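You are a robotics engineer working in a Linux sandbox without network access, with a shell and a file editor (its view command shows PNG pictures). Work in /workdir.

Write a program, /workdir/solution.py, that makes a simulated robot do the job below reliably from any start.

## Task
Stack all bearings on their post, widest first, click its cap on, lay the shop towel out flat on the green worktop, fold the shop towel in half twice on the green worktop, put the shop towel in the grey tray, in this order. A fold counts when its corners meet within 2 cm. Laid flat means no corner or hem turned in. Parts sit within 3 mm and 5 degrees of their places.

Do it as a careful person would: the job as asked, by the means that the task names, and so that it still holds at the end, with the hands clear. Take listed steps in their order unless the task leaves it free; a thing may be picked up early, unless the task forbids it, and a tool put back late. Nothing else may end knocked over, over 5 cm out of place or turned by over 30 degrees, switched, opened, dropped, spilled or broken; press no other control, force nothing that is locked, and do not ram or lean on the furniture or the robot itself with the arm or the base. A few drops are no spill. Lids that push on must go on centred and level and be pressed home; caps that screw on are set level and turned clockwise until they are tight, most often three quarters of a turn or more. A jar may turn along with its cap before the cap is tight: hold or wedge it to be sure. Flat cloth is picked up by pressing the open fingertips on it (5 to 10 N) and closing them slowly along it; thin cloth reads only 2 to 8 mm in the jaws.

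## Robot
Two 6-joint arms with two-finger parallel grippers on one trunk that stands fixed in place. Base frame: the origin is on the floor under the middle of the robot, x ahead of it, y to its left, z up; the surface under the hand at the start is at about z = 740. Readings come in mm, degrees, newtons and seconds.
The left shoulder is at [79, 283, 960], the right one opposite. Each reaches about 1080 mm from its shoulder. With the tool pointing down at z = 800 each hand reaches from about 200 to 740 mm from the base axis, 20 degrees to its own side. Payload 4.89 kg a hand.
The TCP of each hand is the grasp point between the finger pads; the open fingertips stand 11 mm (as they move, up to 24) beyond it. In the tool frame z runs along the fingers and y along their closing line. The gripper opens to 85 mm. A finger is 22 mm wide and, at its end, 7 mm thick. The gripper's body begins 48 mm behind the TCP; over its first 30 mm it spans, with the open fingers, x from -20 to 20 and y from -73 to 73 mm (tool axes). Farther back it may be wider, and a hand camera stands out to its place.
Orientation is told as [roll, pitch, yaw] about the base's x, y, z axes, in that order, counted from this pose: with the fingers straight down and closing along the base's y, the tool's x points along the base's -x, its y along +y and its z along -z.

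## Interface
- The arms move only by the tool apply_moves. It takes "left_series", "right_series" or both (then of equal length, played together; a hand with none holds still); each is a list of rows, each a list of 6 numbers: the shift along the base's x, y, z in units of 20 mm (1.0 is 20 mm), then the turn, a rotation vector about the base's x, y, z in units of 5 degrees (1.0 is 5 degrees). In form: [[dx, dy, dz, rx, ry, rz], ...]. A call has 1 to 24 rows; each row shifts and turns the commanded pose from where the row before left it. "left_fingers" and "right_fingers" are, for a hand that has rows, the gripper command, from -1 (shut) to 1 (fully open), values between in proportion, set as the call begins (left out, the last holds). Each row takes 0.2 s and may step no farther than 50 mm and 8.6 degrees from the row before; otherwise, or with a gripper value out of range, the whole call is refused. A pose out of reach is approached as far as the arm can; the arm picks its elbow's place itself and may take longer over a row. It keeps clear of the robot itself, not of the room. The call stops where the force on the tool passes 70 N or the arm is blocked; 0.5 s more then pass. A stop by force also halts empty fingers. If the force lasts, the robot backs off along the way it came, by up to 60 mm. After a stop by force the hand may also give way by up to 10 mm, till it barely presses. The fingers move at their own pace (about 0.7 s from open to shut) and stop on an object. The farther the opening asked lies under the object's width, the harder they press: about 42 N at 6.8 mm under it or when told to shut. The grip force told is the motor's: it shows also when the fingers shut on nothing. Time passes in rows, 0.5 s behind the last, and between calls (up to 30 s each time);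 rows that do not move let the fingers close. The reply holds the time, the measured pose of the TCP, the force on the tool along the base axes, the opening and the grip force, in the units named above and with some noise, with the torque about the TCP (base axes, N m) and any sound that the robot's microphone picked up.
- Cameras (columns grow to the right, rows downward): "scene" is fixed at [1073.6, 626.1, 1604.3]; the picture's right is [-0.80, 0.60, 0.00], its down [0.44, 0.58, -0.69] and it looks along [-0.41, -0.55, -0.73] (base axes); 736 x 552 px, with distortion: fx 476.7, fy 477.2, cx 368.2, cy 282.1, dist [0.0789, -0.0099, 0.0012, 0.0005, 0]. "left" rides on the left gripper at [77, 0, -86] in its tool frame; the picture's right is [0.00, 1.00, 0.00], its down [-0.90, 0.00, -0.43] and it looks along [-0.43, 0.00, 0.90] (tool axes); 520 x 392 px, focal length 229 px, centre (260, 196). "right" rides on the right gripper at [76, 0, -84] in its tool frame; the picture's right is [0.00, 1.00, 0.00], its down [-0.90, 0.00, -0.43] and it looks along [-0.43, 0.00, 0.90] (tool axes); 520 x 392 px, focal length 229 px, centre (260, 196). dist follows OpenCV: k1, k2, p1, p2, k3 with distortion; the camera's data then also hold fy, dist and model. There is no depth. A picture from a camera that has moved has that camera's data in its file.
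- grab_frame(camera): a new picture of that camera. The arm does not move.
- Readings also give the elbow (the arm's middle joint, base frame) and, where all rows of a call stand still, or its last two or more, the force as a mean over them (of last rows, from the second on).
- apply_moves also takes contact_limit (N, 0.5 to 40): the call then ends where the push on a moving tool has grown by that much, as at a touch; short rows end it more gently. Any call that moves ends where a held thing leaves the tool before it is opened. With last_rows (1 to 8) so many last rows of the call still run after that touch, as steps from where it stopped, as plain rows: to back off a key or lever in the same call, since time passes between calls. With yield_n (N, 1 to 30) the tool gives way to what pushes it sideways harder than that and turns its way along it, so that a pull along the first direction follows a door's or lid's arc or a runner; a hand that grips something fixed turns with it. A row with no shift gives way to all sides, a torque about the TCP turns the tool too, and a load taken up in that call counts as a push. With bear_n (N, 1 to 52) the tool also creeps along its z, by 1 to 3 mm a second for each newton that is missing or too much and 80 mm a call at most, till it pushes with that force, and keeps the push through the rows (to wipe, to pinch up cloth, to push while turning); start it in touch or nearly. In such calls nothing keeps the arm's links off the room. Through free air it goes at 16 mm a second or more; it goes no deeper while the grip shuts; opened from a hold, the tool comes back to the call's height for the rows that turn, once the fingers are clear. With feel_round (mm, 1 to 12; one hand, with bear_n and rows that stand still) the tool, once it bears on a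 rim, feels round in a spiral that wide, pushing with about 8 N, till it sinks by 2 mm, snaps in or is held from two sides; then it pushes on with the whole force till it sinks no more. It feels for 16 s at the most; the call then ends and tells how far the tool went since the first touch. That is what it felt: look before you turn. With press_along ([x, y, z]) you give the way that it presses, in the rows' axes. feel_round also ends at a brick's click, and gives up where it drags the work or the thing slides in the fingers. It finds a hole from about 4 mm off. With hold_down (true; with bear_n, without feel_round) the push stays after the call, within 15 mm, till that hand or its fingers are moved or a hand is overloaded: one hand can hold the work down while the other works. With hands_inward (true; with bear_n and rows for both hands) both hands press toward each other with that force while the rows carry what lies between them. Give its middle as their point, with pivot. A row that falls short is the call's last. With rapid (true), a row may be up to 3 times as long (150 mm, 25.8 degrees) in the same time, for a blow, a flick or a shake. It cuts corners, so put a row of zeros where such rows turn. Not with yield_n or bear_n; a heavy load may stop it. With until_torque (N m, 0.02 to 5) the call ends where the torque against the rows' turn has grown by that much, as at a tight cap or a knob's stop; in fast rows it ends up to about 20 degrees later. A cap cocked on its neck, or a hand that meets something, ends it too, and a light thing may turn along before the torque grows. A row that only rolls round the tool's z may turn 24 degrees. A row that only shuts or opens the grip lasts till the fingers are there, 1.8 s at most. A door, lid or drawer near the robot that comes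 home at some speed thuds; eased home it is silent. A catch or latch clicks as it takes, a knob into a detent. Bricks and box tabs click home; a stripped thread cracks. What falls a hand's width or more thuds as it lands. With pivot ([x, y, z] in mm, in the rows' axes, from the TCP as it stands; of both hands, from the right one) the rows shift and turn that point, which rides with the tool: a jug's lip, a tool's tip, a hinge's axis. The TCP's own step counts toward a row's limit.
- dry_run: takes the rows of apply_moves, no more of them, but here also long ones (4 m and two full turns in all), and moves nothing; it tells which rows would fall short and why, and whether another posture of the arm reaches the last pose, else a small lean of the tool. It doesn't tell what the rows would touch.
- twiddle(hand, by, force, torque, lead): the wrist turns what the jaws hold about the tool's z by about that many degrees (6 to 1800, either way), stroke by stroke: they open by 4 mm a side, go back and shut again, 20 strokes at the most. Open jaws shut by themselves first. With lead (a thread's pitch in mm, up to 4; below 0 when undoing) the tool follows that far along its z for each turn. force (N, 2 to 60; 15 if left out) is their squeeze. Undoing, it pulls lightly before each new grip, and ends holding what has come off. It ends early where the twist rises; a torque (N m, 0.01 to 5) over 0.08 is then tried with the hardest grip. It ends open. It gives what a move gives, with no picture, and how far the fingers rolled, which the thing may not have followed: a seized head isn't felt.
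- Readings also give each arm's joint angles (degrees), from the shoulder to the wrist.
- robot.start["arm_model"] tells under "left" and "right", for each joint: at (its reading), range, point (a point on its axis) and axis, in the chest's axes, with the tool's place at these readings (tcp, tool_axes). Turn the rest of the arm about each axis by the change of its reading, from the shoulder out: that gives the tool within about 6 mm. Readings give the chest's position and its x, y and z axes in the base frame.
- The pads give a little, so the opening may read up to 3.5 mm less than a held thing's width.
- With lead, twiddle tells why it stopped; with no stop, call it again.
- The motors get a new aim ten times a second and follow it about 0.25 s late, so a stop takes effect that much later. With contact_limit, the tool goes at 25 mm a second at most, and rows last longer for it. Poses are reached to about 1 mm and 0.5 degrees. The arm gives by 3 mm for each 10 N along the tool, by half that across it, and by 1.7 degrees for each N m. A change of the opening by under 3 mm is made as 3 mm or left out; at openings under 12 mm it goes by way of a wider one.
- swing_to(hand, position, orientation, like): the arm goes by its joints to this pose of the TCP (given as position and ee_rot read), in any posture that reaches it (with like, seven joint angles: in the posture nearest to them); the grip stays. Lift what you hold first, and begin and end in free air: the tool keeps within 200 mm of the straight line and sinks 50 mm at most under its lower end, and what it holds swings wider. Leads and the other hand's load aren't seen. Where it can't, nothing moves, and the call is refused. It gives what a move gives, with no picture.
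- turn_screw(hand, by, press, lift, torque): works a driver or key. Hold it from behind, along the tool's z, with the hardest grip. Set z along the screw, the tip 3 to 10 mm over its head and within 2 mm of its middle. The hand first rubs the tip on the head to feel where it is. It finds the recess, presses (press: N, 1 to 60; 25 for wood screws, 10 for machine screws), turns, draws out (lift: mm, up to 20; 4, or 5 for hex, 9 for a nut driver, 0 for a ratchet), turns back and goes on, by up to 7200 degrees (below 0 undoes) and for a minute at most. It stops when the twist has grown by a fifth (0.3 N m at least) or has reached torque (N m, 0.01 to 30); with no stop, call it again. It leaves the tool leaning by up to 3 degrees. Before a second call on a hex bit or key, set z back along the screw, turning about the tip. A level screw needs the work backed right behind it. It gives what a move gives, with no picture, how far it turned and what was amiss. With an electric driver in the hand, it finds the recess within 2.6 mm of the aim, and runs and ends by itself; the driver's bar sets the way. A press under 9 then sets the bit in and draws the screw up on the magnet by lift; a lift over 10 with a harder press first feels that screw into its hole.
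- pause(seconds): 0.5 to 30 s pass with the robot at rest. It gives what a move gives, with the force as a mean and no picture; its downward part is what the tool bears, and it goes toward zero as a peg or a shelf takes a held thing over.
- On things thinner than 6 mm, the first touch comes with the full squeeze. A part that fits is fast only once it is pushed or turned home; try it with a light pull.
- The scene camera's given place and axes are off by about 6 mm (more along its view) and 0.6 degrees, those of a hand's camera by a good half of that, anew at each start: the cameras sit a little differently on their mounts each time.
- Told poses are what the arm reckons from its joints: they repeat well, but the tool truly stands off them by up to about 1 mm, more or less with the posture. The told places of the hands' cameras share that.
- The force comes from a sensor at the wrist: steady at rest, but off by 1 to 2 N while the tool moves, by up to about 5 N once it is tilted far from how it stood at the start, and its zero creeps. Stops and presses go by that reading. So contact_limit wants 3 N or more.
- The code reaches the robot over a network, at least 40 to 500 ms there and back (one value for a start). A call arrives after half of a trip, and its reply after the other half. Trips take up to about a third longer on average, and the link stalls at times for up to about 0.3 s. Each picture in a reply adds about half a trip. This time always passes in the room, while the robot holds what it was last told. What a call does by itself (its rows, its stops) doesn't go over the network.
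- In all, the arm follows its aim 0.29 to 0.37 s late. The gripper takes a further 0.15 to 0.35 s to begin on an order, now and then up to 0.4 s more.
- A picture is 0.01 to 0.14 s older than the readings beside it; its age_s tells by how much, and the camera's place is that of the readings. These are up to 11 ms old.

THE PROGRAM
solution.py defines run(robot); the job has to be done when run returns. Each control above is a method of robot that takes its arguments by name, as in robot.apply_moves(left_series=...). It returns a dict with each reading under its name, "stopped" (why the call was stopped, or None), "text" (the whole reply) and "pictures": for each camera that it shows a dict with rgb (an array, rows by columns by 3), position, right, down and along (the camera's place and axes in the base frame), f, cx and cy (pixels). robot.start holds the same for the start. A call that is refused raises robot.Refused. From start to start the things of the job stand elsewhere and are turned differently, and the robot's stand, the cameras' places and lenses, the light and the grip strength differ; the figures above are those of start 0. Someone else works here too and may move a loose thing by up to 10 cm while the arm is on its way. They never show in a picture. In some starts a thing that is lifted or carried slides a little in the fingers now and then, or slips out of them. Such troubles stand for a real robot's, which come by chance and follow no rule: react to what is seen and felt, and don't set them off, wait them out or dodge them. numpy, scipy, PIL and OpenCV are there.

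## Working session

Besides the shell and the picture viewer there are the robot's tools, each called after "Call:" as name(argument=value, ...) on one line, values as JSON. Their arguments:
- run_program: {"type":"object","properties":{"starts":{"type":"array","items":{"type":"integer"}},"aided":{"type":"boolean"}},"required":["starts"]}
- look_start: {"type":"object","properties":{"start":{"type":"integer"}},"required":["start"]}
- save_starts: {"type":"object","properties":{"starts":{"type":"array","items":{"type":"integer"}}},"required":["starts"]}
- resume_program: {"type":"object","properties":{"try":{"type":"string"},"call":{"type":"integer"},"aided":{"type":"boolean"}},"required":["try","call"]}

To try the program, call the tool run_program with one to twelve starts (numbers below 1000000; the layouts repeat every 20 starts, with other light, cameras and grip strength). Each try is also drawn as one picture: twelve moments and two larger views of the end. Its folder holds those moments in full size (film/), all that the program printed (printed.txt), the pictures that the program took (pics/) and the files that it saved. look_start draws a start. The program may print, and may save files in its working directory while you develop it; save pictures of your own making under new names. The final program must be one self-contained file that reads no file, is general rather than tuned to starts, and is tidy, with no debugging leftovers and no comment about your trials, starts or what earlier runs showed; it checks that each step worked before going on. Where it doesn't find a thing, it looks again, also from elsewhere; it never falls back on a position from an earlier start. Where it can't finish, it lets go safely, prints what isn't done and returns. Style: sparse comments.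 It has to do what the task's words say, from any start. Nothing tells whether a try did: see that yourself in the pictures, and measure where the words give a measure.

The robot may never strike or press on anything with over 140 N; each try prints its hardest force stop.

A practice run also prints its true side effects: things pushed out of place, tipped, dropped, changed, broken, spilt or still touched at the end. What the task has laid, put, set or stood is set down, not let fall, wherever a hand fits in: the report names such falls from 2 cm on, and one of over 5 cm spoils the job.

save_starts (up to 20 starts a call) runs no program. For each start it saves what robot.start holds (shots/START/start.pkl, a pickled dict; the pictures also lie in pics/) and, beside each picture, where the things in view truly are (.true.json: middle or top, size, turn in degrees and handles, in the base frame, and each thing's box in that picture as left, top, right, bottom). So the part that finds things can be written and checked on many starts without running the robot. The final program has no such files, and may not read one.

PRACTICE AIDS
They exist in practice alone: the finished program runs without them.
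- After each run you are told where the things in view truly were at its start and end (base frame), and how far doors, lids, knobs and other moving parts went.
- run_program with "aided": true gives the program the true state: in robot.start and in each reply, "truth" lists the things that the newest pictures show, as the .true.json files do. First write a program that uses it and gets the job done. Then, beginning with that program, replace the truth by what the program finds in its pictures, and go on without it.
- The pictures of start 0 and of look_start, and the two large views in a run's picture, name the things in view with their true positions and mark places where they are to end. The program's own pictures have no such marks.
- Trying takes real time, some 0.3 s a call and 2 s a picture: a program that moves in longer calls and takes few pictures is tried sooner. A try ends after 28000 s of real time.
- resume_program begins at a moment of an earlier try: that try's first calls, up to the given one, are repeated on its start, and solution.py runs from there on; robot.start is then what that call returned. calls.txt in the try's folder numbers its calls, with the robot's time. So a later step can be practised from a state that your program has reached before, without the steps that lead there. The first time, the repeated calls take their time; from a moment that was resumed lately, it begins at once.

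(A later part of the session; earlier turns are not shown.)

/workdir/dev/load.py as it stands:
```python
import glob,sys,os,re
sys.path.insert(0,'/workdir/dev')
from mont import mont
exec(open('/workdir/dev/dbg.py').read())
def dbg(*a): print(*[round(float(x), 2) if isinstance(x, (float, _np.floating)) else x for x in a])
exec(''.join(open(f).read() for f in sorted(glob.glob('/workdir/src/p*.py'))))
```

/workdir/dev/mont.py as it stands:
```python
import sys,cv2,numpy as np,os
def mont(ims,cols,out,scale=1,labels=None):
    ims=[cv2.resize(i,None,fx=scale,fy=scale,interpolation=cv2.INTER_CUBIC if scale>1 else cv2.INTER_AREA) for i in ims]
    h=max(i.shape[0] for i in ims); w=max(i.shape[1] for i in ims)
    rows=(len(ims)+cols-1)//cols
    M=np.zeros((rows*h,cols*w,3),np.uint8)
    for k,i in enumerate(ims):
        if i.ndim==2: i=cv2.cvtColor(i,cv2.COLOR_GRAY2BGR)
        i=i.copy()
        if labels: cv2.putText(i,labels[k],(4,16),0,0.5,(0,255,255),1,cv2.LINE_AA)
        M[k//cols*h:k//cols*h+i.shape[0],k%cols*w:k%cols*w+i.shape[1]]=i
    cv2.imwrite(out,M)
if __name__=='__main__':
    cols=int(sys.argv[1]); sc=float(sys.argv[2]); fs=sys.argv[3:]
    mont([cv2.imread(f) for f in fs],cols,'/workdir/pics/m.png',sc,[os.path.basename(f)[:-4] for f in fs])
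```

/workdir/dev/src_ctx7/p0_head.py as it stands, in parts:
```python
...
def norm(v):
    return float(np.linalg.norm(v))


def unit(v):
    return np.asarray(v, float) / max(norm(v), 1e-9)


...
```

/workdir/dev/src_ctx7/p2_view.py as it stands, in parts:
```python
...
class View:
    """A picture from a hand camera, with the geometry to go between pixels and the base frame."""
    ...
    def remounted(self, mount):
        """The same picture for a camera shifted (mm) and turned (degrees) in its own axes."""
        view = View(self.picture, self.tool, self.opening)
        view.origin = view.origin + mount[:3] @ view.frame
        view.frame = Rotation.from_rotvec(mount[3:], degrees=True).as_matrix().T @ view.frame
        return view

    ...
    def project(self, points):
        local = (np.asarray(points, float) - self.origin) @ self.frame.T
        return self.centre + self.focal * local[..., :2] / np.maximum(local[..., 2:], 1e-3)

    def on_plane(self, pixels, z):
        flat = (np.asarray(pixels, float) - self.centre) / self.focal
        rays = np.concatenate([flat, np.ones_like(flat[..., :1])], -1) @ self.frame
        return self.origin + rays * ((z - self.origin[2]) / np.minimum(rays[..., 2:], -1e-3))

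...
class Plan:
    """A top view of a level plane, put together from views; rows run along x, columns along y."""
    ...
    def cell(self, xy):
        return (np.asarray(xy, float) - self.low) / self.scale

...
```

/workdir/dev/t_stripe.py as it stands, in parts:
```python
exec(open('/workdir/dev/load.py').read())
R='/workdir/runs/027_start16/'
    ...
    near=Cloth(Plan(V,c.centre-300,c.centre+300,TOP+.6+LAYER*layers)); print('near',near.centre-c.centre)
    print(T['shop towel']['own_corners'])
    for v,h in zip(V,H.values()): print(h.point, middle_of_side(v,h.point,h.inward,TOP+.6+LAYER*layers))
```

View /workdir/pics/m.png

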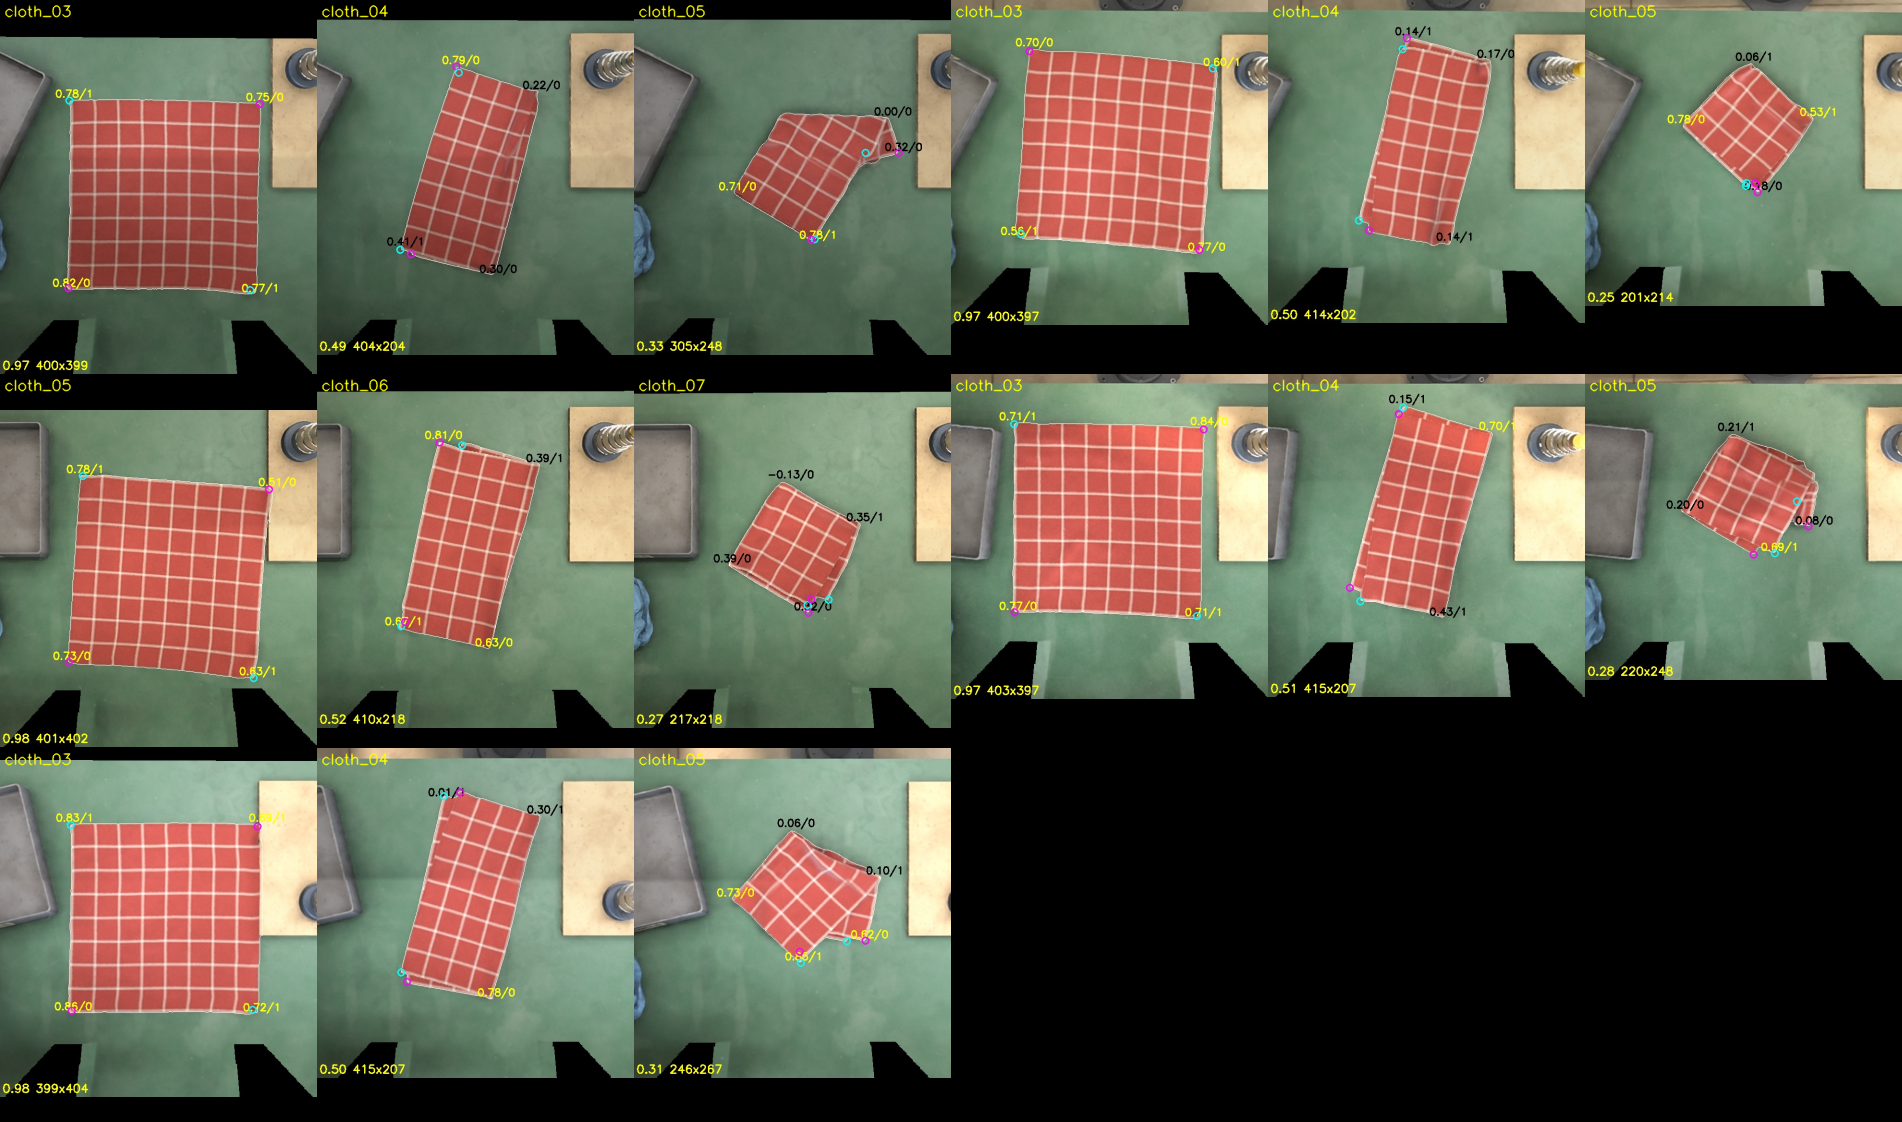

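```bash
cd /workdir; sed -n 1,135p dev/old4_p8.py; pip list 2>/dev/null | head -40
```

```text
# The height of a fold's way, and how far it has come, as shares of its length.
ARC = ((0, 0.1, 0.3, 0.4, 0.55, 1), (0, 0.09, 0.26, 0.28, 0.22, 0))
# How far a corner comes to lie beyond the fingertips, along the fold's way and across it; by layers and hand.
FLAP = {(1, "left"): (27, 16), (1, "right"): (29, 20), (2, "left"): (29, 20), (2, "right"): (29, 20)}
SLACK = 0.0


def has_size(cloth, length, width):
    """Whether the towel lies as a clean rectangle of about this size."""
    sides = np.sort(cloth.box.sides)
    return abs(sides[1] - length) < 30 and abs(sides[0] - width) < 30 and cloth.fill > 0.86


class Folder(ClothHands):
    """Folds the towel toward the robot, turns it, folds it again and draws it into the tray."""

    @staticmethod
    def arc(start, end, shares, hand):
        """Poses on the way of a fold: up and over, then low and flat, so that the top layer comes down taut."""
        a, b = tips(start), tips(end)
        way = []
        for s in shares:
            point = a + s * (b - a) + (0, -SIDE[hand] * 5 * min(1.0, 8 * s, 8 - 8 * s), norm(b - a) * np.interp(s, *ARC))
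            way.append(by_tips(point, point[2], np.interp(s, (0.05, 0.8), (start[5], end[5])),
                               roll=np.interp(s, (0.5, 0.97), (start[3], end[3]))))
        return way

    def fold(self, cloth, layers, deeper=0.0):
        """Carries the far corners onto the near ones; gives where those were last seen, or None if no fold was begun."""
        rig, z = self.rig, TOP + layers * LAYER
        movers = {"left": cloth.frame[2], "right": cloth.frame[3]}
        targets = {"left": cloth.frame[1], "right": cloth.frame[0]}
        holds = {hand: hold_at(c.tip + min(c.blunt, 8) / 2 * c.inward, c.inward, 18 + deeper, 44 + 2 * deeper, layers)
                 for hand, c in movers.items()}
        turns = {hand: wrap(heading(-targets[hand].inward) - heading(movers[hand].inward)) for hand in HANDS}

        def way(hand, start, tilt, shares):
            yaw, target = start[5] + turns[hand], targets[hand]
            point = target.tip + np.add(FLAP[layers, hand], deeper) @ target.hems
            return self.arc(start, by_tips(point, z + 20, yaw, roll=tilt * (direction(yaw + 90) @ target.inward)), shares, hand)

        def options(hand):
            stances = sorted(self.stances(hand, holds[hand], turns[hand]), key=lambda p: -SIDE[hand] * axes(p)[1, 0])
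            for tilt, p in itertools.product((20, 10, 0), stances):
                landing = way(hand, p, tilt, np.linspace(0.6, 1, 9))
                if min(self.bench.gap(q, 14) for q in (*landing, backed(landing[-1], 35))) > 3:
                    yield p, tilt

        choices = (dict(zip(HANDS, choice)) for choice in itertools.product(*map(options, HANDS)))
        choice = next((c for c in choices if rig.reaches(
            {hand: [shifted(p, dz=HOVER), p, *way(hand, p, tilt, (0.35, 0.8, 1.0))] for hand, (p, tilt) in c.items()})), None)
        dbg("fold", layers, deeper, choice and [(round(p[5]), tilt) for p, tilt in choice.values()])
        if not choice or not self.hover({hand: choice[hand][0] for hand in HANDS}, {hand: holds[hand].width for hand in HANDS}):
            return None
        views = {hand: rig.look(hand) for hand in HANDS}
        dbg_views("hover", views.values(), mount=rig.mount)
        seen = {hand: corner_seen(views[hand], movers[hand], z) for hand in HANDS}
        dbg_corners(rig, "before")
        dbg("   movers", *[(movers[h].tip, seen[h] and seen[h].tip, round(movers[h].blunt)) for h in HANDS])
        if not all(seen.values()):
            return None
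        poses = {hand: shifted(choice[hand][0], *(seen[hand].tip - movers[hand].tip)) for hand in HANDS}
        self.pinch(holds, poses, 1, SLACK)
        dbg_corners(rig, "pinched")
        dbg("   tips", *[tips(rig.pose(h)) for h in HANDS], *[rig.opening(h) for h in HANDS], rig.force("left"))
        if not all(self.has_cloth(hand, layers) for hand in HANDS):
            self.let_go(HANDS, 50)
            return None
        starts = {hand: rig.pose(hand) for hand in HANDS}
        for shares in (0.8 * eased(18), 0.8 + 0.16 * eased(4), (0.98, 1.0)):
            rig.follow({hand: way(hand, starts[hand], choice[hand][1], shares) for hand in HANDS})
            views = {hand: rig.look(hand) for hand in HANDS}
            dbg_views("mid", views.values(), mount=rig.mount)
            dbg_corners(rig, "mid")
            seen = {hand: corner_seen(views[hand], targets[hand], z) for hand in HANDS}
            dbg("   targets", *[(seen[h] and seen[h].tip, tips(rig.pose(h)), rig.opening(h)) for h in HANDS], rig.force("left"))
            if shares[-1] < 1:
                targets.update({hand: corner for hand, corner in seen.items() if corner})
        rig.grip(dict.fromkeys(HANDS, 14))
        away = {hand: backed(rig.pose(hand), 35) for hand in HANDS}
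        rig.move(away, step=12)
        rig.move({hand: pose(p, TOUCH + HOVER, p[5]) for hand, p in away.items()})
        return targets

    def halve(self, cloth, layers, place):
        """Folds the towel; gives it and how far apart its corners lie at worst, or None if it is spoilt."""
        rig, width = self.rig, TOWEL / layers
        lever = np.array([0.0, 140.0] if layers == 1 else [-90.0, 55.0])
        for attempt in range(4):
            angle = 90 * (cloth.box.sides[1] > cloth.box.sides[0] + 90) - heading(cloth.box.axes[0])
            if abs(angle) > 10 or attempt and norm(cloth.box.centre - place) + 2 * abs(angle) > 14:
                self.slide(cloth, place, angle, lever, layers)
                cloth = self.survey(layers, place)
                dbg_gaps("slid")
            if has_size(cloth, TOWEL, width):
                cloth = self.smooth_corners(cloth, layers, (2, 3), place)
            if not has_size(cloth, TOWEL, width):
                return None
            targets = abs(cloth.box.sides[0] - TOWEL) < 30 and self.fold(cloth, layers, 2.0 * attempt)
            if targets:
                rig.grip(WIDE_OPEN)
                cloth = self.survey(2 * layers, place, [rig.look(hand) for hand in HANDS])
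                dbg_gaps(f"fold{layers}")
                if not has_size(cloth, width, TOWEL / 2):
                    return None
                ends = {"left": cloth.frame[1], "right": cloth.frame[0]}
                dbg("   ends", *[(targets[h].tip, c.tip, cloth.top_corner(c), round(c.blunt)) for h, c in ends.items()])
                return cloth, max(scatter([targets[hand].tip, c.tip, cloth.top_corner(c)]) for hand, c in ends.items())
            cloth = self.survey(layers, place)
        return None

    def way_in(self, middle):
        """The direction in which to enter the tray from a place, and where to line up for it."""
        tray = self.bench.tray
        square = 100 * np.array([(1, 1), (1, -1), (-1, -1), (-1, 1)]) @ tray.axes
        ways = [(way, tray.centre - 280 * way) for way in (*tray.axes, *-tray.axes)]
        return max(ways, key=lambda w: min(self.bench.clearance(w[1] + square).min(), 0) - 0.5 * norm(w[1] - middle))

    def drawing(self, start, outward):
        """Legs of the hand's way from a pinch at the towel's fold: swing round, line up, over the rim, and down."""
        tray, first = self.bench.tray, heading(outward)
        middle = start[:2] - 70 * outward
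        way, line_up = self.way_in(middle)
        if outside(tray, start) < 0:
            way = max((*tray.axes, *-tray.axes), key=lambda w: w @ outward)
        last = first + wrap(heading(way) - first)

        def at(centre, angle, lift):
            return pose(centre + 70 * direction(angle), TOUCH + lift, start[5] + angle - first)

        entry = [at(tray.centre - 100 * way, last, 66), at(tray.centre - 8 * way, last, 22)]
        if outside(tray, start) < 0:
            return [at(middle, first, 55), at(tray.centre - 40 * way, last, 55), entry[1]]
```

```bash
cd /workdir && for s in 8 16; do echo == $s; awk '/^FLAT/{f=1} f' runs/021_start$s/log.txt | grep -vE "^      mv|tray|dry" | sed 's/  */ /g' | cut -c1-190 | head -50; done
```

```text
== 8
FLAT 125.8
fold 1 0.0 [(137, 20), (47, 20)]
 TRUE before [[819, 36, 750], [823, -341, 758], [434, -355, 753], [433, 27, 752]] 0.99 758.0
 movers (array([817.5, 44.1]), array([821.4, 39.3]), 3) (array([ 829.1, -352. ]), array([ 829., -349.]), 3)
 TRUE pinched [[806, 16, 771], [814, -327, 769], [449, -353, 754], [445, 26, 752]] 0.98 771.0
 tips [807. 14.3 749.6] [ 814.7 -325.8 749. ] 2.1 1.6 [ 0.3 -0.6 -0.7]
 TRUE mid [[524, 20, 815], [534, -336, 812], [449, -353, 754], [445, 26, 752]] 0.56 815.0
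 targets (array([437.6, 34.3]), array([525.3, 15.2, 793.9]), 2.1) (array([ 442.1, -356.3]), array([ 535.1, -331.7, 793.4]), 1.6) [ 1.4 -1.3 0.8]
 TRUE mid [[475, 23, 788], [480, -340, 786], [449, -353, 755], [439, 26, 752]] 0.51 788.0
 targets (array([433.3, 33.6]), array([478. , 15.7, 767.6]), 2.1) (array([ 444.8, -355.6]), array([ 483.6, -334.1, 768.1]), 1.6) [ 1.3 -1.1 0.4]
 TRUE mid [[457, 25, 782], [470, -342, 779], [449, -353, 754], [438, 26, 752]] 0.5 782.0
 targets (array([431.9, 32.9]), array([461.1, 17.9, 761.7]), 2.1) (array([ 444.5, -356.6]), array([ 473.3, -335.8, 760.9]), 1.6) [ 1.3 -1.2 0.8]
 TRUE survey [[438, 37, 750], [452, -350, 746], [448, -357, 746], [438, 26, 752]] 0.51 755.0
survey 4 172.5 0.49 0.97 [398. 200. 398. 194.] [ 1.7 10.5 1.5 3. ] [ 535.9 -156.7] 1.83 25.74
GAPS fold1 [ 8. 11. 376. 383. 387. 394.] 0.51
 ends (array([433.3, 33.6]), array([429.1, 37.9]), array([434.1, 40. ]), 11) (array([ 444.8, -355.6]), array([ 446.9, -359.5]), array([ 448.9, -358.5]), 2)
HALF 6.47
slide [ 535.9 -156.7] [ 595.9 -171.7] [ 625. -101.] 88.17 6.91
 TRUE survey [[427, -194, 749], [812, -201, 745], [819, -206, 746], [437, -197, 751]] 0.5 754.0
survey 5 197.0 0.49 0.98 [199. 400. 196. 394.] [9.5 2.3 2.3 0. ] [ 627.4 -104.8] -0.67 45.0
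GAPS slid [ 9. 11. 375. 382. 385. 392.] 0.5
fold 2 0.0 [(-45, 20), (43, 20)]
 TRUE before [[427, -194, 749], [812, -201, 745], [819, -206, 746], [437, -197, 751]] 0.5 754.0
 movers (array([827.7, -8. ]), array([828.3, -5.7]), 2) (array([ 821.9, -204.3]), array([ 819.7, -206. ]), 0)
 TRUE pinched [[438, -189, 748], [806, -183, 763], [811, -180, 765], [447, -192, 751]] 0.5 765.0
 tips [813.9 -30.2 748.8] [ 806.6 -181.7 750.3] 2.9 3.1 [-0.3 -3.7 0.4]
 TRUE mid [[435, -188, 747], [525, -180, 806], [520, -174, 809], [445, -193, 750]] 0.28 812.0
 targets (array([440.7, 1.3]), array([527.9, -30.5, 795.5]), 2.9) (array([ 427.7, -198. ]), array([ 526.6, -177.2, 794.7]), 3.1) [ 1.8 -6.3 0.3]
 TRUE mid [[434, -188, 747], [469, -178, 781], [463, -173, 784], [445, -193, 750]] 0.26 789.0
 targets (array([443.4, 1.6]), array([483.1, -23.1, 769.3]), 3.1) (array([ 429.4, -198. ]), array([ 470.9, -174.5, 769.6]), 3.1) [ 0.8 -13.4 0.2]
 TRUE mid [[434, -188, 747], [456, -180, 773], [451, -175, 777], [445, -193, 750]] 0.25 779.0
 targets (array([444.1, 0.9]), array([472. , -19.9, 762.6]), 3.1) (array([ 434., -198.]), array([ 458.3, -176.3, 762.9]), 3.1) [ -0.1 -15.9 1.3]
 TRUE survey [[434, -188, 744], [436, -178, 755], [435, -184, 765], [442, -196, 744]] 0.25 768.0
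survey 6 243.7 0.25 0.9 [201. 203. 202. 197.] [14.4 10.6 8.4 0. ] [ 531.1 -107.1] -3.18 72.59
GAPS fold2 [11. 12. 15. 21. 22. 25.] 0.25
 ends (array([443.4, 1.6]), array([439.9, 3.6]), array([437.6, 0.6]), 11) (array([ 429.4, -198. ]), array([ 420.9, -196.6]), array([ 417.7, -199.5]), 14)
QUARTER 11.76
draw [ 631.7 -112.7] [ 1. -0.1] [ 612.8 -111.6 764. 5.3 0. 86.8] [ 529.2 -621.3 786. 0. 0. -113.8]
 TRUE pinched [[439, -188, 743], [443, -178, 754], [449, -192, 755], [446, -196, 743]] 0.24 776.0
GAPS pinched [11. 13. 15. 15. 16. 21.] 0.24
 TRUE leg [[429, -144, 744], [441, -142, 754], [432, -155, 755], [428, -155, 744]] 0.23 799.0
GAPS leg [11. 12. 16. 16. 16. 21.] 0.23
 TRUE leg [[553, -238, 744], [567, -248, 754], [553, -256, 754], [546, -247, 746]] 0.21 824.0
GAPS leg [12. 14. 16. 20. 21. 22.] 0.21
 TRUE leg [[553, -357, 744], [564, -370, 759], [541, -372, 763], [547, -360, 747]] 0.22 835.0
GAPS leg [ 7. 21. 23. 23. 23. 27.] 0.22
 TRUE leg [[519, -427, 751], [529, -443, 761], [502, -447, 756], [515, -426, 751]] 0.24 791.0
GAPS leg [ 4. 21. 24. 25. 27. 28.] 0.24
 TRUE survey [[519, -427, 751], [529, -443, 761], [502, -447, 756], [515, -426, 751]] 0.26 769.0
survey 7 295.9 0.27 0.91 [213. 210. 200. 206.] [ 2.1 13.5 1.8 10. ] [ 561.9 -555.8] -22.72 -51.7
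== 16
FLAT 117.5
fold 1 0.0 [(135, 20), (45, 20)]
 TRUE before [[822, -246, 758], [436, -265, 741], [431, 131, 741], [821, 124, 754]] 0.99 758.0
 movers (array([830.2, 136.8]), array([826.4, 134.7]), 8) (array([ 830. , -259.3]), array([ 832.8, -251.3]), 8)
 TRUE pinched [[810, -231, 773], [457, -268, 741], [447, 129, 741], [822, 99, 766]] 0.97 773.0
 tips [811.1 109.5 749.4] [ 815.7 -224.7 748.8] 2.5 2.1 [-0.3 -0.9 -0.2]
 TRUE mid [[535, -246, 817], [460, -267, 741], [440, 128, 741], [512, 101, 810]] 0.53 817.0
 targets (array([437. , 131.3]), array([525.8, 110. , 794. ]), 2.5) (array([ 456.5, -262.3]), array([ 532.6, -235.2, 793.7]), 2.1) [ 0.1 -4.3 0. ]
 TRUE mid [[500, -250, 790], [460, -267, 741], [439, 128, 741], [463, 104, 784]] 0.5 790.0
 targets (array([436.3, 130.6]), array([477.5, 112.1, 768. ]), 2.9) (array([ 456.5, -262. ]), array([ 498.9, -237.6, 768.2]), 2.1) [ 0.5 -7.5 0.6]
 TRUE mid [[486, -253, 784], [460, -267, 741], [439, 128, 741], [449, 106, 777]] 0.47 784.0
 targets (array([436., 131.]), array([464.5, 113.6, 761.8]), 2.9) (array([ 456.8, -262.3]), array([ 484.5, -240.4, 761.2]), 2.1) [ 0.8 -10.7 0.1]
 TRUE survey [[445, -258, 741], [460, -267, 741], [439, 128, 741], [435, 119, 741]] 0.51 757.0
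survey 4 157.1 0.51 0.96 [400. 195. 397. 201.] [ 8. 15.2 0. 4. ] [538.9 -57.4] 2.86 26.52
GAPS fold1 [ 10. 17. 377. 386. 387. 396.] 0.51
 ends (array([436.3, 130.6]), array([426.3, 137.2]), array([425.1, 143.1]), 15) (array([ 456.5, -262. ]), array([ 444.5, -262.1]), array([ 445.2, -254.2]), 8)
HALF 16.77
slide [538.9 -57.4] [598.9 -57.4] [625. -45.3] 87.14 4.82
 TRUE survey [[818, -156, 741], [827, -141, 741], [433, -138, 741], [441, -143, 741]] 0.5 757.0
survey 5 179.4 0.5 0.96 [199. 402. 203. 399.] [13.5 1.6 0. 7.5] [628.3 -51.6] -1.09 45.0
GAPS slid [ 9. 17. 377. 385. 386. 394.] 0.5
fold 2 0.0 [(-47, 20), (42, 20)]
 TRUE before [[818, -156, 741], [827, -141, 741], [433, -138, 741], [441, -143, 741]] 0.5 757.0
 movers (array([829.8, 43.5]), array([831.4, 42.3]), 0) (array([ 822.6, -159.1]), array([ 827.6, -157.4]), 7)
 TRUE pinched [[807, -134, 749], [827, -127, 748], [443, -132, 741], [452, -137, 741]] 0.49 772.0
 tips [816.9 17.8 748.9] [ 812.1 -129.2 748.8] 2.9 2.5 [-0.1 -5.3 -0.5]
 TRUE survey [[825, -150, 741], [834, -133, 741], [443, -132, 741], [452, -137, 741]] 0.5 758.0
survey 6 203.8 0.5 0.97 [198. 400. 199. 401.] [13.2 1.4 2.1 12.1] [639.6 -49.2] -2.14 32.14
slide [639.6 -49.2] [625. -45.3] [625. -45.3] 2.14 0.76
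 TRUE survey [[814, -143, 741], [822, -125, 741], [432, -134, 741], [443, -138, 741]] 0.5 757.0
survey 7 219.1 0.5 0.97 [202. 400. 200. 398.] [13.3 2.9 3.6 12.3] [625.8 -46.2] -0.44 46.78
GAPS slid [ 12. 20. 371. 379. 382. 390.] 0.5
smooth [ 823.1 -149.7] 12.3 right 0 14 2.8
 TRUE survey [[816, -143, 741], [822, -125, 741], [432, -134, 741], [443, -138, 741]] 0.5 757.0
survey 8 233.7 0.5 0.97 [201. 399. 200. 399.] [14.1 3. 2.6 9.7] [625.8 -46.3] -0.43 47.17
fold 2 2.0 [(-46, 20), (44, 20)]
 TRUE before [[816, -143, 741], [822, -125, 741], [432, -134, 741], [443, -138, 741]] 0.5 757.0
 movers (array([823.7, 49.9]), array([824.9, 47.3]), 3) (array([ 822.1, -149.8]), array([ 822.9, -146.6]), 10)
 TRUE pinched [[804, -121, 755], [818, -107, 747], [444, -133, 741], [456, -139, 741]] 0.48 774.0
 tips [808.9 21.6 749.8] [ 805.9 -118.3 748.3] 3.2 4.0 [-0.4 -3.9 -0.7]
 TRUE mid [[526, -119, 801], [512, -101, 795], [445, -134, 741], [457, -139, 741]] 0.27 818.0
 targets (array([426. , 48.2]), array([526.5, 26.6, 794. ]), 3.2) (array([ 438.7, -132.3]), array([ 523.5, -115.9, 795. ]), 4.4) [-0.5 -4.4 -0.3]
 TRUE mid [[486, -115, 774], [472, -97, 768], [445, -134, 741], [457, -139, 741]] 0.25 793.0
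 targets (array([430.7, 47.9]), array([471.8, 25.4, 769.5]), 3.2) (array([ 439. , -132.3]), array([ 484.1, -110.5, 768.8]), 3.2) [ 0.3 -1. 0.1]
 TRUE mid [[472, -115, 768], [458, -97, 763], [445, -134, 741], [457, -139, 741]] 0.25 786.0
 targets (array([430.7, 47.5]), array([462.1, 25.4, 762.9]), 3.2) (array([ 439.6, -132.3]), array([ 470.2, -110.9, 762.6]), 3.2) [ 0. -0.9 0.2]
 TRUE survey [[434, -135, 754], [447, -106, 758], [445, -134, 741], [455, -142, 741]] 0.26 770.0
survey 9 277.4 0.25 0.89 [190. 205. 192. 206.] [ 9.9 13.7 0. 9.9] [532. -33.7] 2.44 78.0
GAPS fold2 [13. 17. 26. 32. 33. 41.] 0.26
 ends (array([430.7, 47.9]), array([423.7, 50. ]), array([436.7, 28.3]), 14) (array([ 439. , -132.3]), array([ 431.9, -140. ]), array([ 438.3, -122.1]), 10)
```

```bash
cd /workdir
for s in 23 32 39; do echo == $s; awk '/^survey [0-9]/{f=1} f' runs/028_start$s/log.txt | grep -E "TRUE survey|^spread|^smooth|^survey [0-9]|taut" | sed 's/array(//g; s/\])/]/g; s/  */ /g; s/\. / /g; s/\.\]/]/g; s/TRUE survey//; s/\[.left., .right.\]//' | cut -c1-120 | awk '/^survey/{printf "%s %s cov %s", $1,$2,$4; $1=$2=$3=$4=$5=""; print; next} {print}' | cut -c1-110; done
```

```text
== 23
survey 0 cov 0.27     [135 233 214 218] [ 0 6.7 17.1 15.1] [ 654.9 -342.4] 3.14 52.65
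spread alone right [ 759 -239] False
 taut 0.0 ['right']
  [[486, -172, 771], [571, -319, 741], [522, -261, 743], [806, -220, 752]] 0.35 788.0
survey 1 cov 0.36     [225 333 166 424] [36 0 4.4 inf] [ 615.2 -252.9] -1.97 56.02
spread [([ 463., -169], None, 0.18), ([ 803., -233], 1, 0.6)] [-79 -79] False
 taut 340.2 
  [[811, -68, 753], [694, -95, 741], [723, -91, 741], [812, -414, 745]] 0.35 771.0
survey 2 cov 0.35     [363 272 440 261] [ inf 22.9 0 54.7] [ 704.7 -220.6] -4.93 14.39
spread [([608., -68], None, 0.18), ([ 800., -401], 1, 0.6)] [ 65 -30] True
 taut 385.9 
  [[693, -141, 741], [725, -5, 744], [518, -293, 741], [815, -441, 743]] 0.62 773.0
survey 3 cov 0.63     [372 339 380 370] [ 2.5 0.9 inf 15.7] [ 761.9 -204.9] -27.14 -29.78
spread [([ 534., -290], 0, 1.0), ([ 823., -434], 1, 0.6)] [ 29 -148] True
 taut 331.4 
  [[458, -447, 764], [432, -73, 753], [822, -54, 741], [828, -411, 762]] 0.97 766.0
survey 4 cov 0.97     [397 398 393 392] [ 8.4 1.4 7.1 14.2] [ 636.7 -256.7] 3.39 -12.18
spread [([809., -69], 0, 0.8), ([444., -85], 1, 0.96)] [179 -4] True
 taut 350.69 
  [[434, -422, 746], [825, -432, 741], [827, -45, 743], [453, -54, 741]] 0.99 749.0
survey 5 cov 0.98     [394 400 398 397] [ 5.4 18.8 6.6 5.2] [ 629.1 -234.9] -0.33 7.02
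smooth [430.4 -33.7] 18.83 left 0 60
smooth [830.7 -38.9] 6.62 left 0 60
smooth [ 828.5 -436.8] 5.18 right 0 60
  [[422, -408, 746], [809, -418, 741], [814, -31, 743], [436, -41, 741]] 0.98 753.0
survey 6 cov 0.97     [398 399 398 393] [ 5.3 15.2 5.5 5 ] [ 614.6 -220.6] -0.7 -6.9
  [[422, -408, 746], [809, -418, 741], [814, -31, 743], [436, -41, 741]] 0.98 753.0
survey 7 cov 0.97     [398 400 398 392] [ 6 15.8 5.8 4 ] [ 614.6 -221 ] -0.71 -6.04
spread [([799., -44], 0, 0.83), ([ 796., -406], 1, 0.89)] [1 1] False
 taut 346.5 
  [[433, -429, 746], [813, -422, 741], [819, -49, 751], [439, -53, 741]] 0.97 756.0
survey 8 cov 0.97     [399 397 398 402] [ 5 16.1 5.7 18 ] [ 626.5 -237.4] 0.0 10.6
smooth [425 -36.2] 16.1 left 0 60
smooth [821.6 -39.2] 5.66 left 0 60
smooth [ 832.5 -436.9] 18.02 right 0 60
  [[447, -440, 746], [822, -432, 741], [831, -56, 747], [456, -70, 741]] 1.0 751.0
survey 9 cov 0.98     [395 395 398 397] [ 4 18.4 5.3 12.1] [ 639.9 -251.4] 0.19 -3.3
smooth [436.1 -50.7] 18.35 left 0 60
smooth [ 841.7 -447.3] 12.12 right 0 60
  [[447, -440, 746], [821, -430, 741], [831, -56, 747], [456, -70, 741]] 1.0 748.0
survey 10 cov 0.98     [395 394 399 397] [ 4.2 17.5 4.8 14.4] [ 639.4 -250.4] 0.35 -4.58
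spread [([462., -78], 1, 0.2), ([ 461., -430], 0, 0.58)] [ 91 -91] True
 taut 340.3 
== 32
survey 0 cov 0.25     [168 218 195 203] [ 3.6 24.1 17.1 19.4] [ 501.9 -133.7] 24.18 43.52
spread [([549., -16], 1, 0.54), ([ 574., -185], None, 0.05)] [-9 -9] False
 taut 260.8 
  [[435, 66, 741], [462, -197, 744], [804, -263, 741], [817, 71, 746]] 0.8 776.0
survey 1 cov 0.78     [327 399 385 369] [ 2.9 4.1 16.9 47.3] [ 640.8 -101.2] 2.66 23.07
spread [([449., 55], 0, 1.0), ([ 485., -241], 1, 0.65)] [ 84 -97] True
 taut 308.9 
  [[812, 85, 754], [839, -226, 741], [541, -253, 752], [433, 53, 748]] 0.81 770.0
survey 2 cov 0.8     [330 397 332 383] [20.4 14.1 3.4 10.1] [631.7 -87.8] 4.27 14.67
spread [([805., 77], 0, 1.0), ([ 740., -225], None, -0.0)] [12 12] False
 taut 298.1 
  [[826, 88, 746], [866, -226, 752], [596, -213, 741], [461, -39, 748]] 0.72 784.0
survey 3 cov 0.73     [294 409 330 383] [ 4.9 15.6 11.6 inf] [ 689 -125.1] 18.43 28.47
spread [([817., 75], 0, 1.0), ([482., -49], None, 0.11)] [179 -24] True
 taut 336.67 
  [[823, 108, 741], [435, 81, 741], [469, -292, 771], [815, -257, 762]] 0.96 775.0
survey 4 cov 0.96     [372 391 392 368] [ 0 0.9 8.4 13.8] [642 -98.9] 4.24 -12.57
spread [([811., 95], 0, 0.8), ([447., 71], 1, 1.0)] [185 -1] True
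 taut 346.85 
  [[826, 115, 747], [813, -258, 754], [429, -273, 743], [449, 108, 757]] 0.99 757.0
survey 5 cov 0.98     [387 397 398 397] [ 0 13.9 5 12.9] [628.4 -75.2] -0.52 -1.35
smooth [433.7 114.8] 13.93 left 0 60
smooth [830.6 121.3] 4.96 left 0 60
smooth [ 826.9 -276.6] 12.88 right 0 60
  [[826, 115, 747], [822, -265, 753], [429, -273, 743], [442, 113, 754]] 0.99 754.0
survey 6 cov 0.98     [399 396 398 395] [ 0 11.2 4.5 5.5] [628.2 -75.8] -0.43 -0.62
smooth [433.9 126.9] 11.18 left 0 60
  [[794, 143, 744], [792, -241, 753], [399, -242, 743], [429, 136, 760]] 0.96 766.0
survey 7 cov 0.96     [405 391 403 398] [ 0.9 22.6 9.3 6.4] [601.3 -49 ] -1.02 -27.57
spread [([ 414., -228], 0, 0.97), ([ 781., -232], 1, 0.82)] [ 2 -179] True
 taut 367.73 
  [[452, -290, 766], [828, -279, 743], [826, 107, 749], [443, 83, 741]] 0.98 772.0
survey 8 cov 0.97     [387 391 399 398] [ 4.4 16.3 1.2 14.8] [635.8 -95.5] 1.06 -11.11
smooth [441 99.4] 16.27 left 0 60
smooth [831.5 106.9] 1.2 left 0 60
smooth [ 838.7 -291.9] 14.81 right 0 60
  [[519, -309, 787], [870, -332, 741], [887, 55, 741], [498, 51, 742]] 0.97 787.0
survey 9 cov 0.97     [393 395 395 371] [13.8 11.5 1.8 8.2] [ 687.2 -140.2] -0.91 -14.63
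spread [([875., 41], 0, 0.95), ([514., 39], 1, 0.37)] [183 5] True
 taut 348.2 
== 39
survey 0 cov 0.27     [ 83 223 206 262] [27.3 13.6 15.2 12.2] [ 720.3 -184.9] 2.66 85.01
spread alone right [819 -80] False
 taut 0.0 ['right']
  [[447, -107, 763], [364, -126, 661], [663, -123, 741], [800, -140, 743]] 0.34 768.0
survey 1 cov 0.32     [165 423 156 437] [29.3 18.7 8.8 inf] [ 601.8 -171 ] 2.62 -20.0
spread [([ 396., -120], None, 0.17), ([ 805., -151], 1, 0.6)] [-86 -86] False
 taut 428.7 
  [[729, 0, 751], [737, 107, 750], [595, -127, 741], [821, -355, 741]] 0.41 769.0
survey 2 cov 0.41     [478 211 490 238] [ inf inf 16.3 inf] [ 716.1 -121.4] -1.27 -29.44
spread [([ 613., -127], 0, 1.0), ([ 811., -343], 1, 0.6)] [ 44 -43] True
 taut 297.0 
  [[543, -256, 742], [441, -44, 741], [828, 8, 741], [800, -299, 741]] 0.67 777.0
survey 3 cov 0.65     [274 395 330 326] [ 4.1 3 10.7 27.8] [ 645 -162.2] 3.67 41.42
spread [([815., -2], 0, 0.68), ([458., -53], 1, 1.0)] [192 -20] True
 taut 351.41 
  [[430, -338, 742], [807, -329, 758], [830, 44, 749], [477, 19, 741]] 0.97 758.0
survey 4 cov 0.95     [388 385 388 397] [ 2.5 17.8 3.3 16.4] [ 632 -146.2] -1.28 23.15
smooth [451.5 50.5] 17.84 left 0 60
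smooth [836.6 41.4] 3.3 left 0 60
smooth [ 827 -347] 16.38 right 0 60
  [[430, -338, 742], [820, -339, 756], [830, 44, 749], [473, 25, 741]] 0.99 756.0
survey 5 cov 0.97     [400 393 388 398] [ 3.4 22.9 3 5.9] [ 632.8 -143.6] -1.46 15.14
smooth [444 61.4] 22.88 left 0 60
  [[430, -338, 742], [820, -339, 756], [830, 44, 749], [473, 26, 741]] 0.99 756.0
survey 6 cov 0.97     [399 393 388 398] [ 3.2 23.6 2.4 5 ] [ 632.7 -143.6] -1.31 15.18
spread [([473., 30], 1, 0.03), ([ 446., -322], 0, 0.91)] [ 92 -93] True
 taut 329.8 
  [[857, -313, 741], [494, -337, 741], [451, 37, 741], [804, 12, 742]] 0.94 759.0
survey 7 cov 0.92     [390 401 390 370] [13.7 3.1 36.8 10.2] [ 654.3 -149.1] 2.74 18.46
smooth [ 477.6 -353.5] 13.7 right 0 60
smooth [848.2 55.9] 36.78 left 0 60
smooth [ 847.4 -333.9] 10.22 right 0 60
  [[864, -330, 741], [487, -340, 741], [451, 37, 741], [817, 26, 754]] 0.97 759.0
survey 8 cov 0.95     [393 401 391 393] [14 3.1 23.4 7.1] [ 656 -149.9] 3.1 14.89
smooth [ 470.9 -357.1] 13.95 right 0 60
smooth [848.7 55.3] 23.39 left 0 60
  [[864, -330, 741], [487, -339, 741], [451, 37, 741], [815, 25, 761]] 0.97 761.0
survey 9 cov 0.95     [393 401 391 394] [14 3 24.6 7.8] [ 655.8 -149 ] 3.14 15.5
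spread [([465., 22], 1, 0.91), ([ 496., -335], 0, 0.3)] [ 88 -91] True
 taut 342.2 
  [[452, -351, 741], [815, -320, 745], [824, 44, 753], [459, 10, 741]] 0.99 754.0
survey 10 cov 0.96     [401 393 392 390] [ 5.5 25.8 4.5 21.6] [ 638.3 -148.9] 1.65 19.28
smooth [434.9 45.8] 25.77 left 0 60
smooth [827.5 50.6] 4.55 left 0 60
smooth [ 842.5 -340.7] 21.56 right 0 60
  [[427, -324, 741], [801, -307, 761], [802, 67, 753], [454, 24, 744]] 0.98 761.0
survey 11 cov 0.96     [405 387 399 390] [ 6 34.1 12.2 10.2] [ 615.5 -119.2] 1.39 -6.89
smooth [418 77] 34.14 left 0 60
smooth [804.4 82.5] 12.17 left 0 60
smooth [ 818.3 -316.4] 10.18 right 0 60
  [[402, -305, 741], [777, -293, 761], [784, 81, 749], [431, 47, 745]] 0.96 761.0
survey 12 cov 0.95     [398 397 383 391] [ 4.6 34.1 3.2 10.2] [ 593.9 -108.4] 0.38 -14.5
spread [([ 419., -290], 0, 0.87), ([ 772., -284], 1, 0.41)] [ -2 -181] True
 taut 342.72 
```

```bash
cd /workdir && cat > dev/t_corners.py <<'EOF'
# crops of the four true corners from survey pkl files
exec(open('/workdir/dev/load.py').read())
tiles=[]
for f in sys.argv[1:]:
    d,T=pickle.load(open(f,'rb')); V=[View(*v).remounted(d['mount']['right']) for v in d['views'][-2:]]
    C=np.array(T['shop towel']['own_corners']); m=C.mean(0)
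    for c in sorted(C,key=lambda c:(c[0]>m[0],c[1]>m[1])):
        q=c[:2]+12*unit(m[:2]-c[:2]); p=Plan(V,q-48,q+48,742,0.4); im=np.clip(p.rgb*1.2,0,255).astype('uint8').copy()
        v=min(V,key=lambda v:norm(v.origin-c)); a=v.on_plane(v.project(c),742)[:2]
        cv2.circle(im,[int(x) for x in p.cell(a)[::-1]],4,(0,255,255),1)
        cv2.putText(im,f.split('start')[1].replace('/survey','')[:-4]+' z%d'%c[2],(2,14),0,0.5,(255,255,0),1); tiles.append(im[:240,:240])
while len(tiles)%8: tiles.append(tiles[0]*0)
cv2.imwrite('/workdir/pics/m.png',np.vstack([np.hstack(tiles[i:i+8]) for i in range(0,len(tiles),8)])[...,::-1])
EOF
python3 dev/t_corners.py runs/028_start23/survey_0{4,5,8}.pkl runs/028_start39/survey_{04,07,10}.pkl runs/028_start32/survey_0{5,8}.pkl
```

```text
(no output)
```

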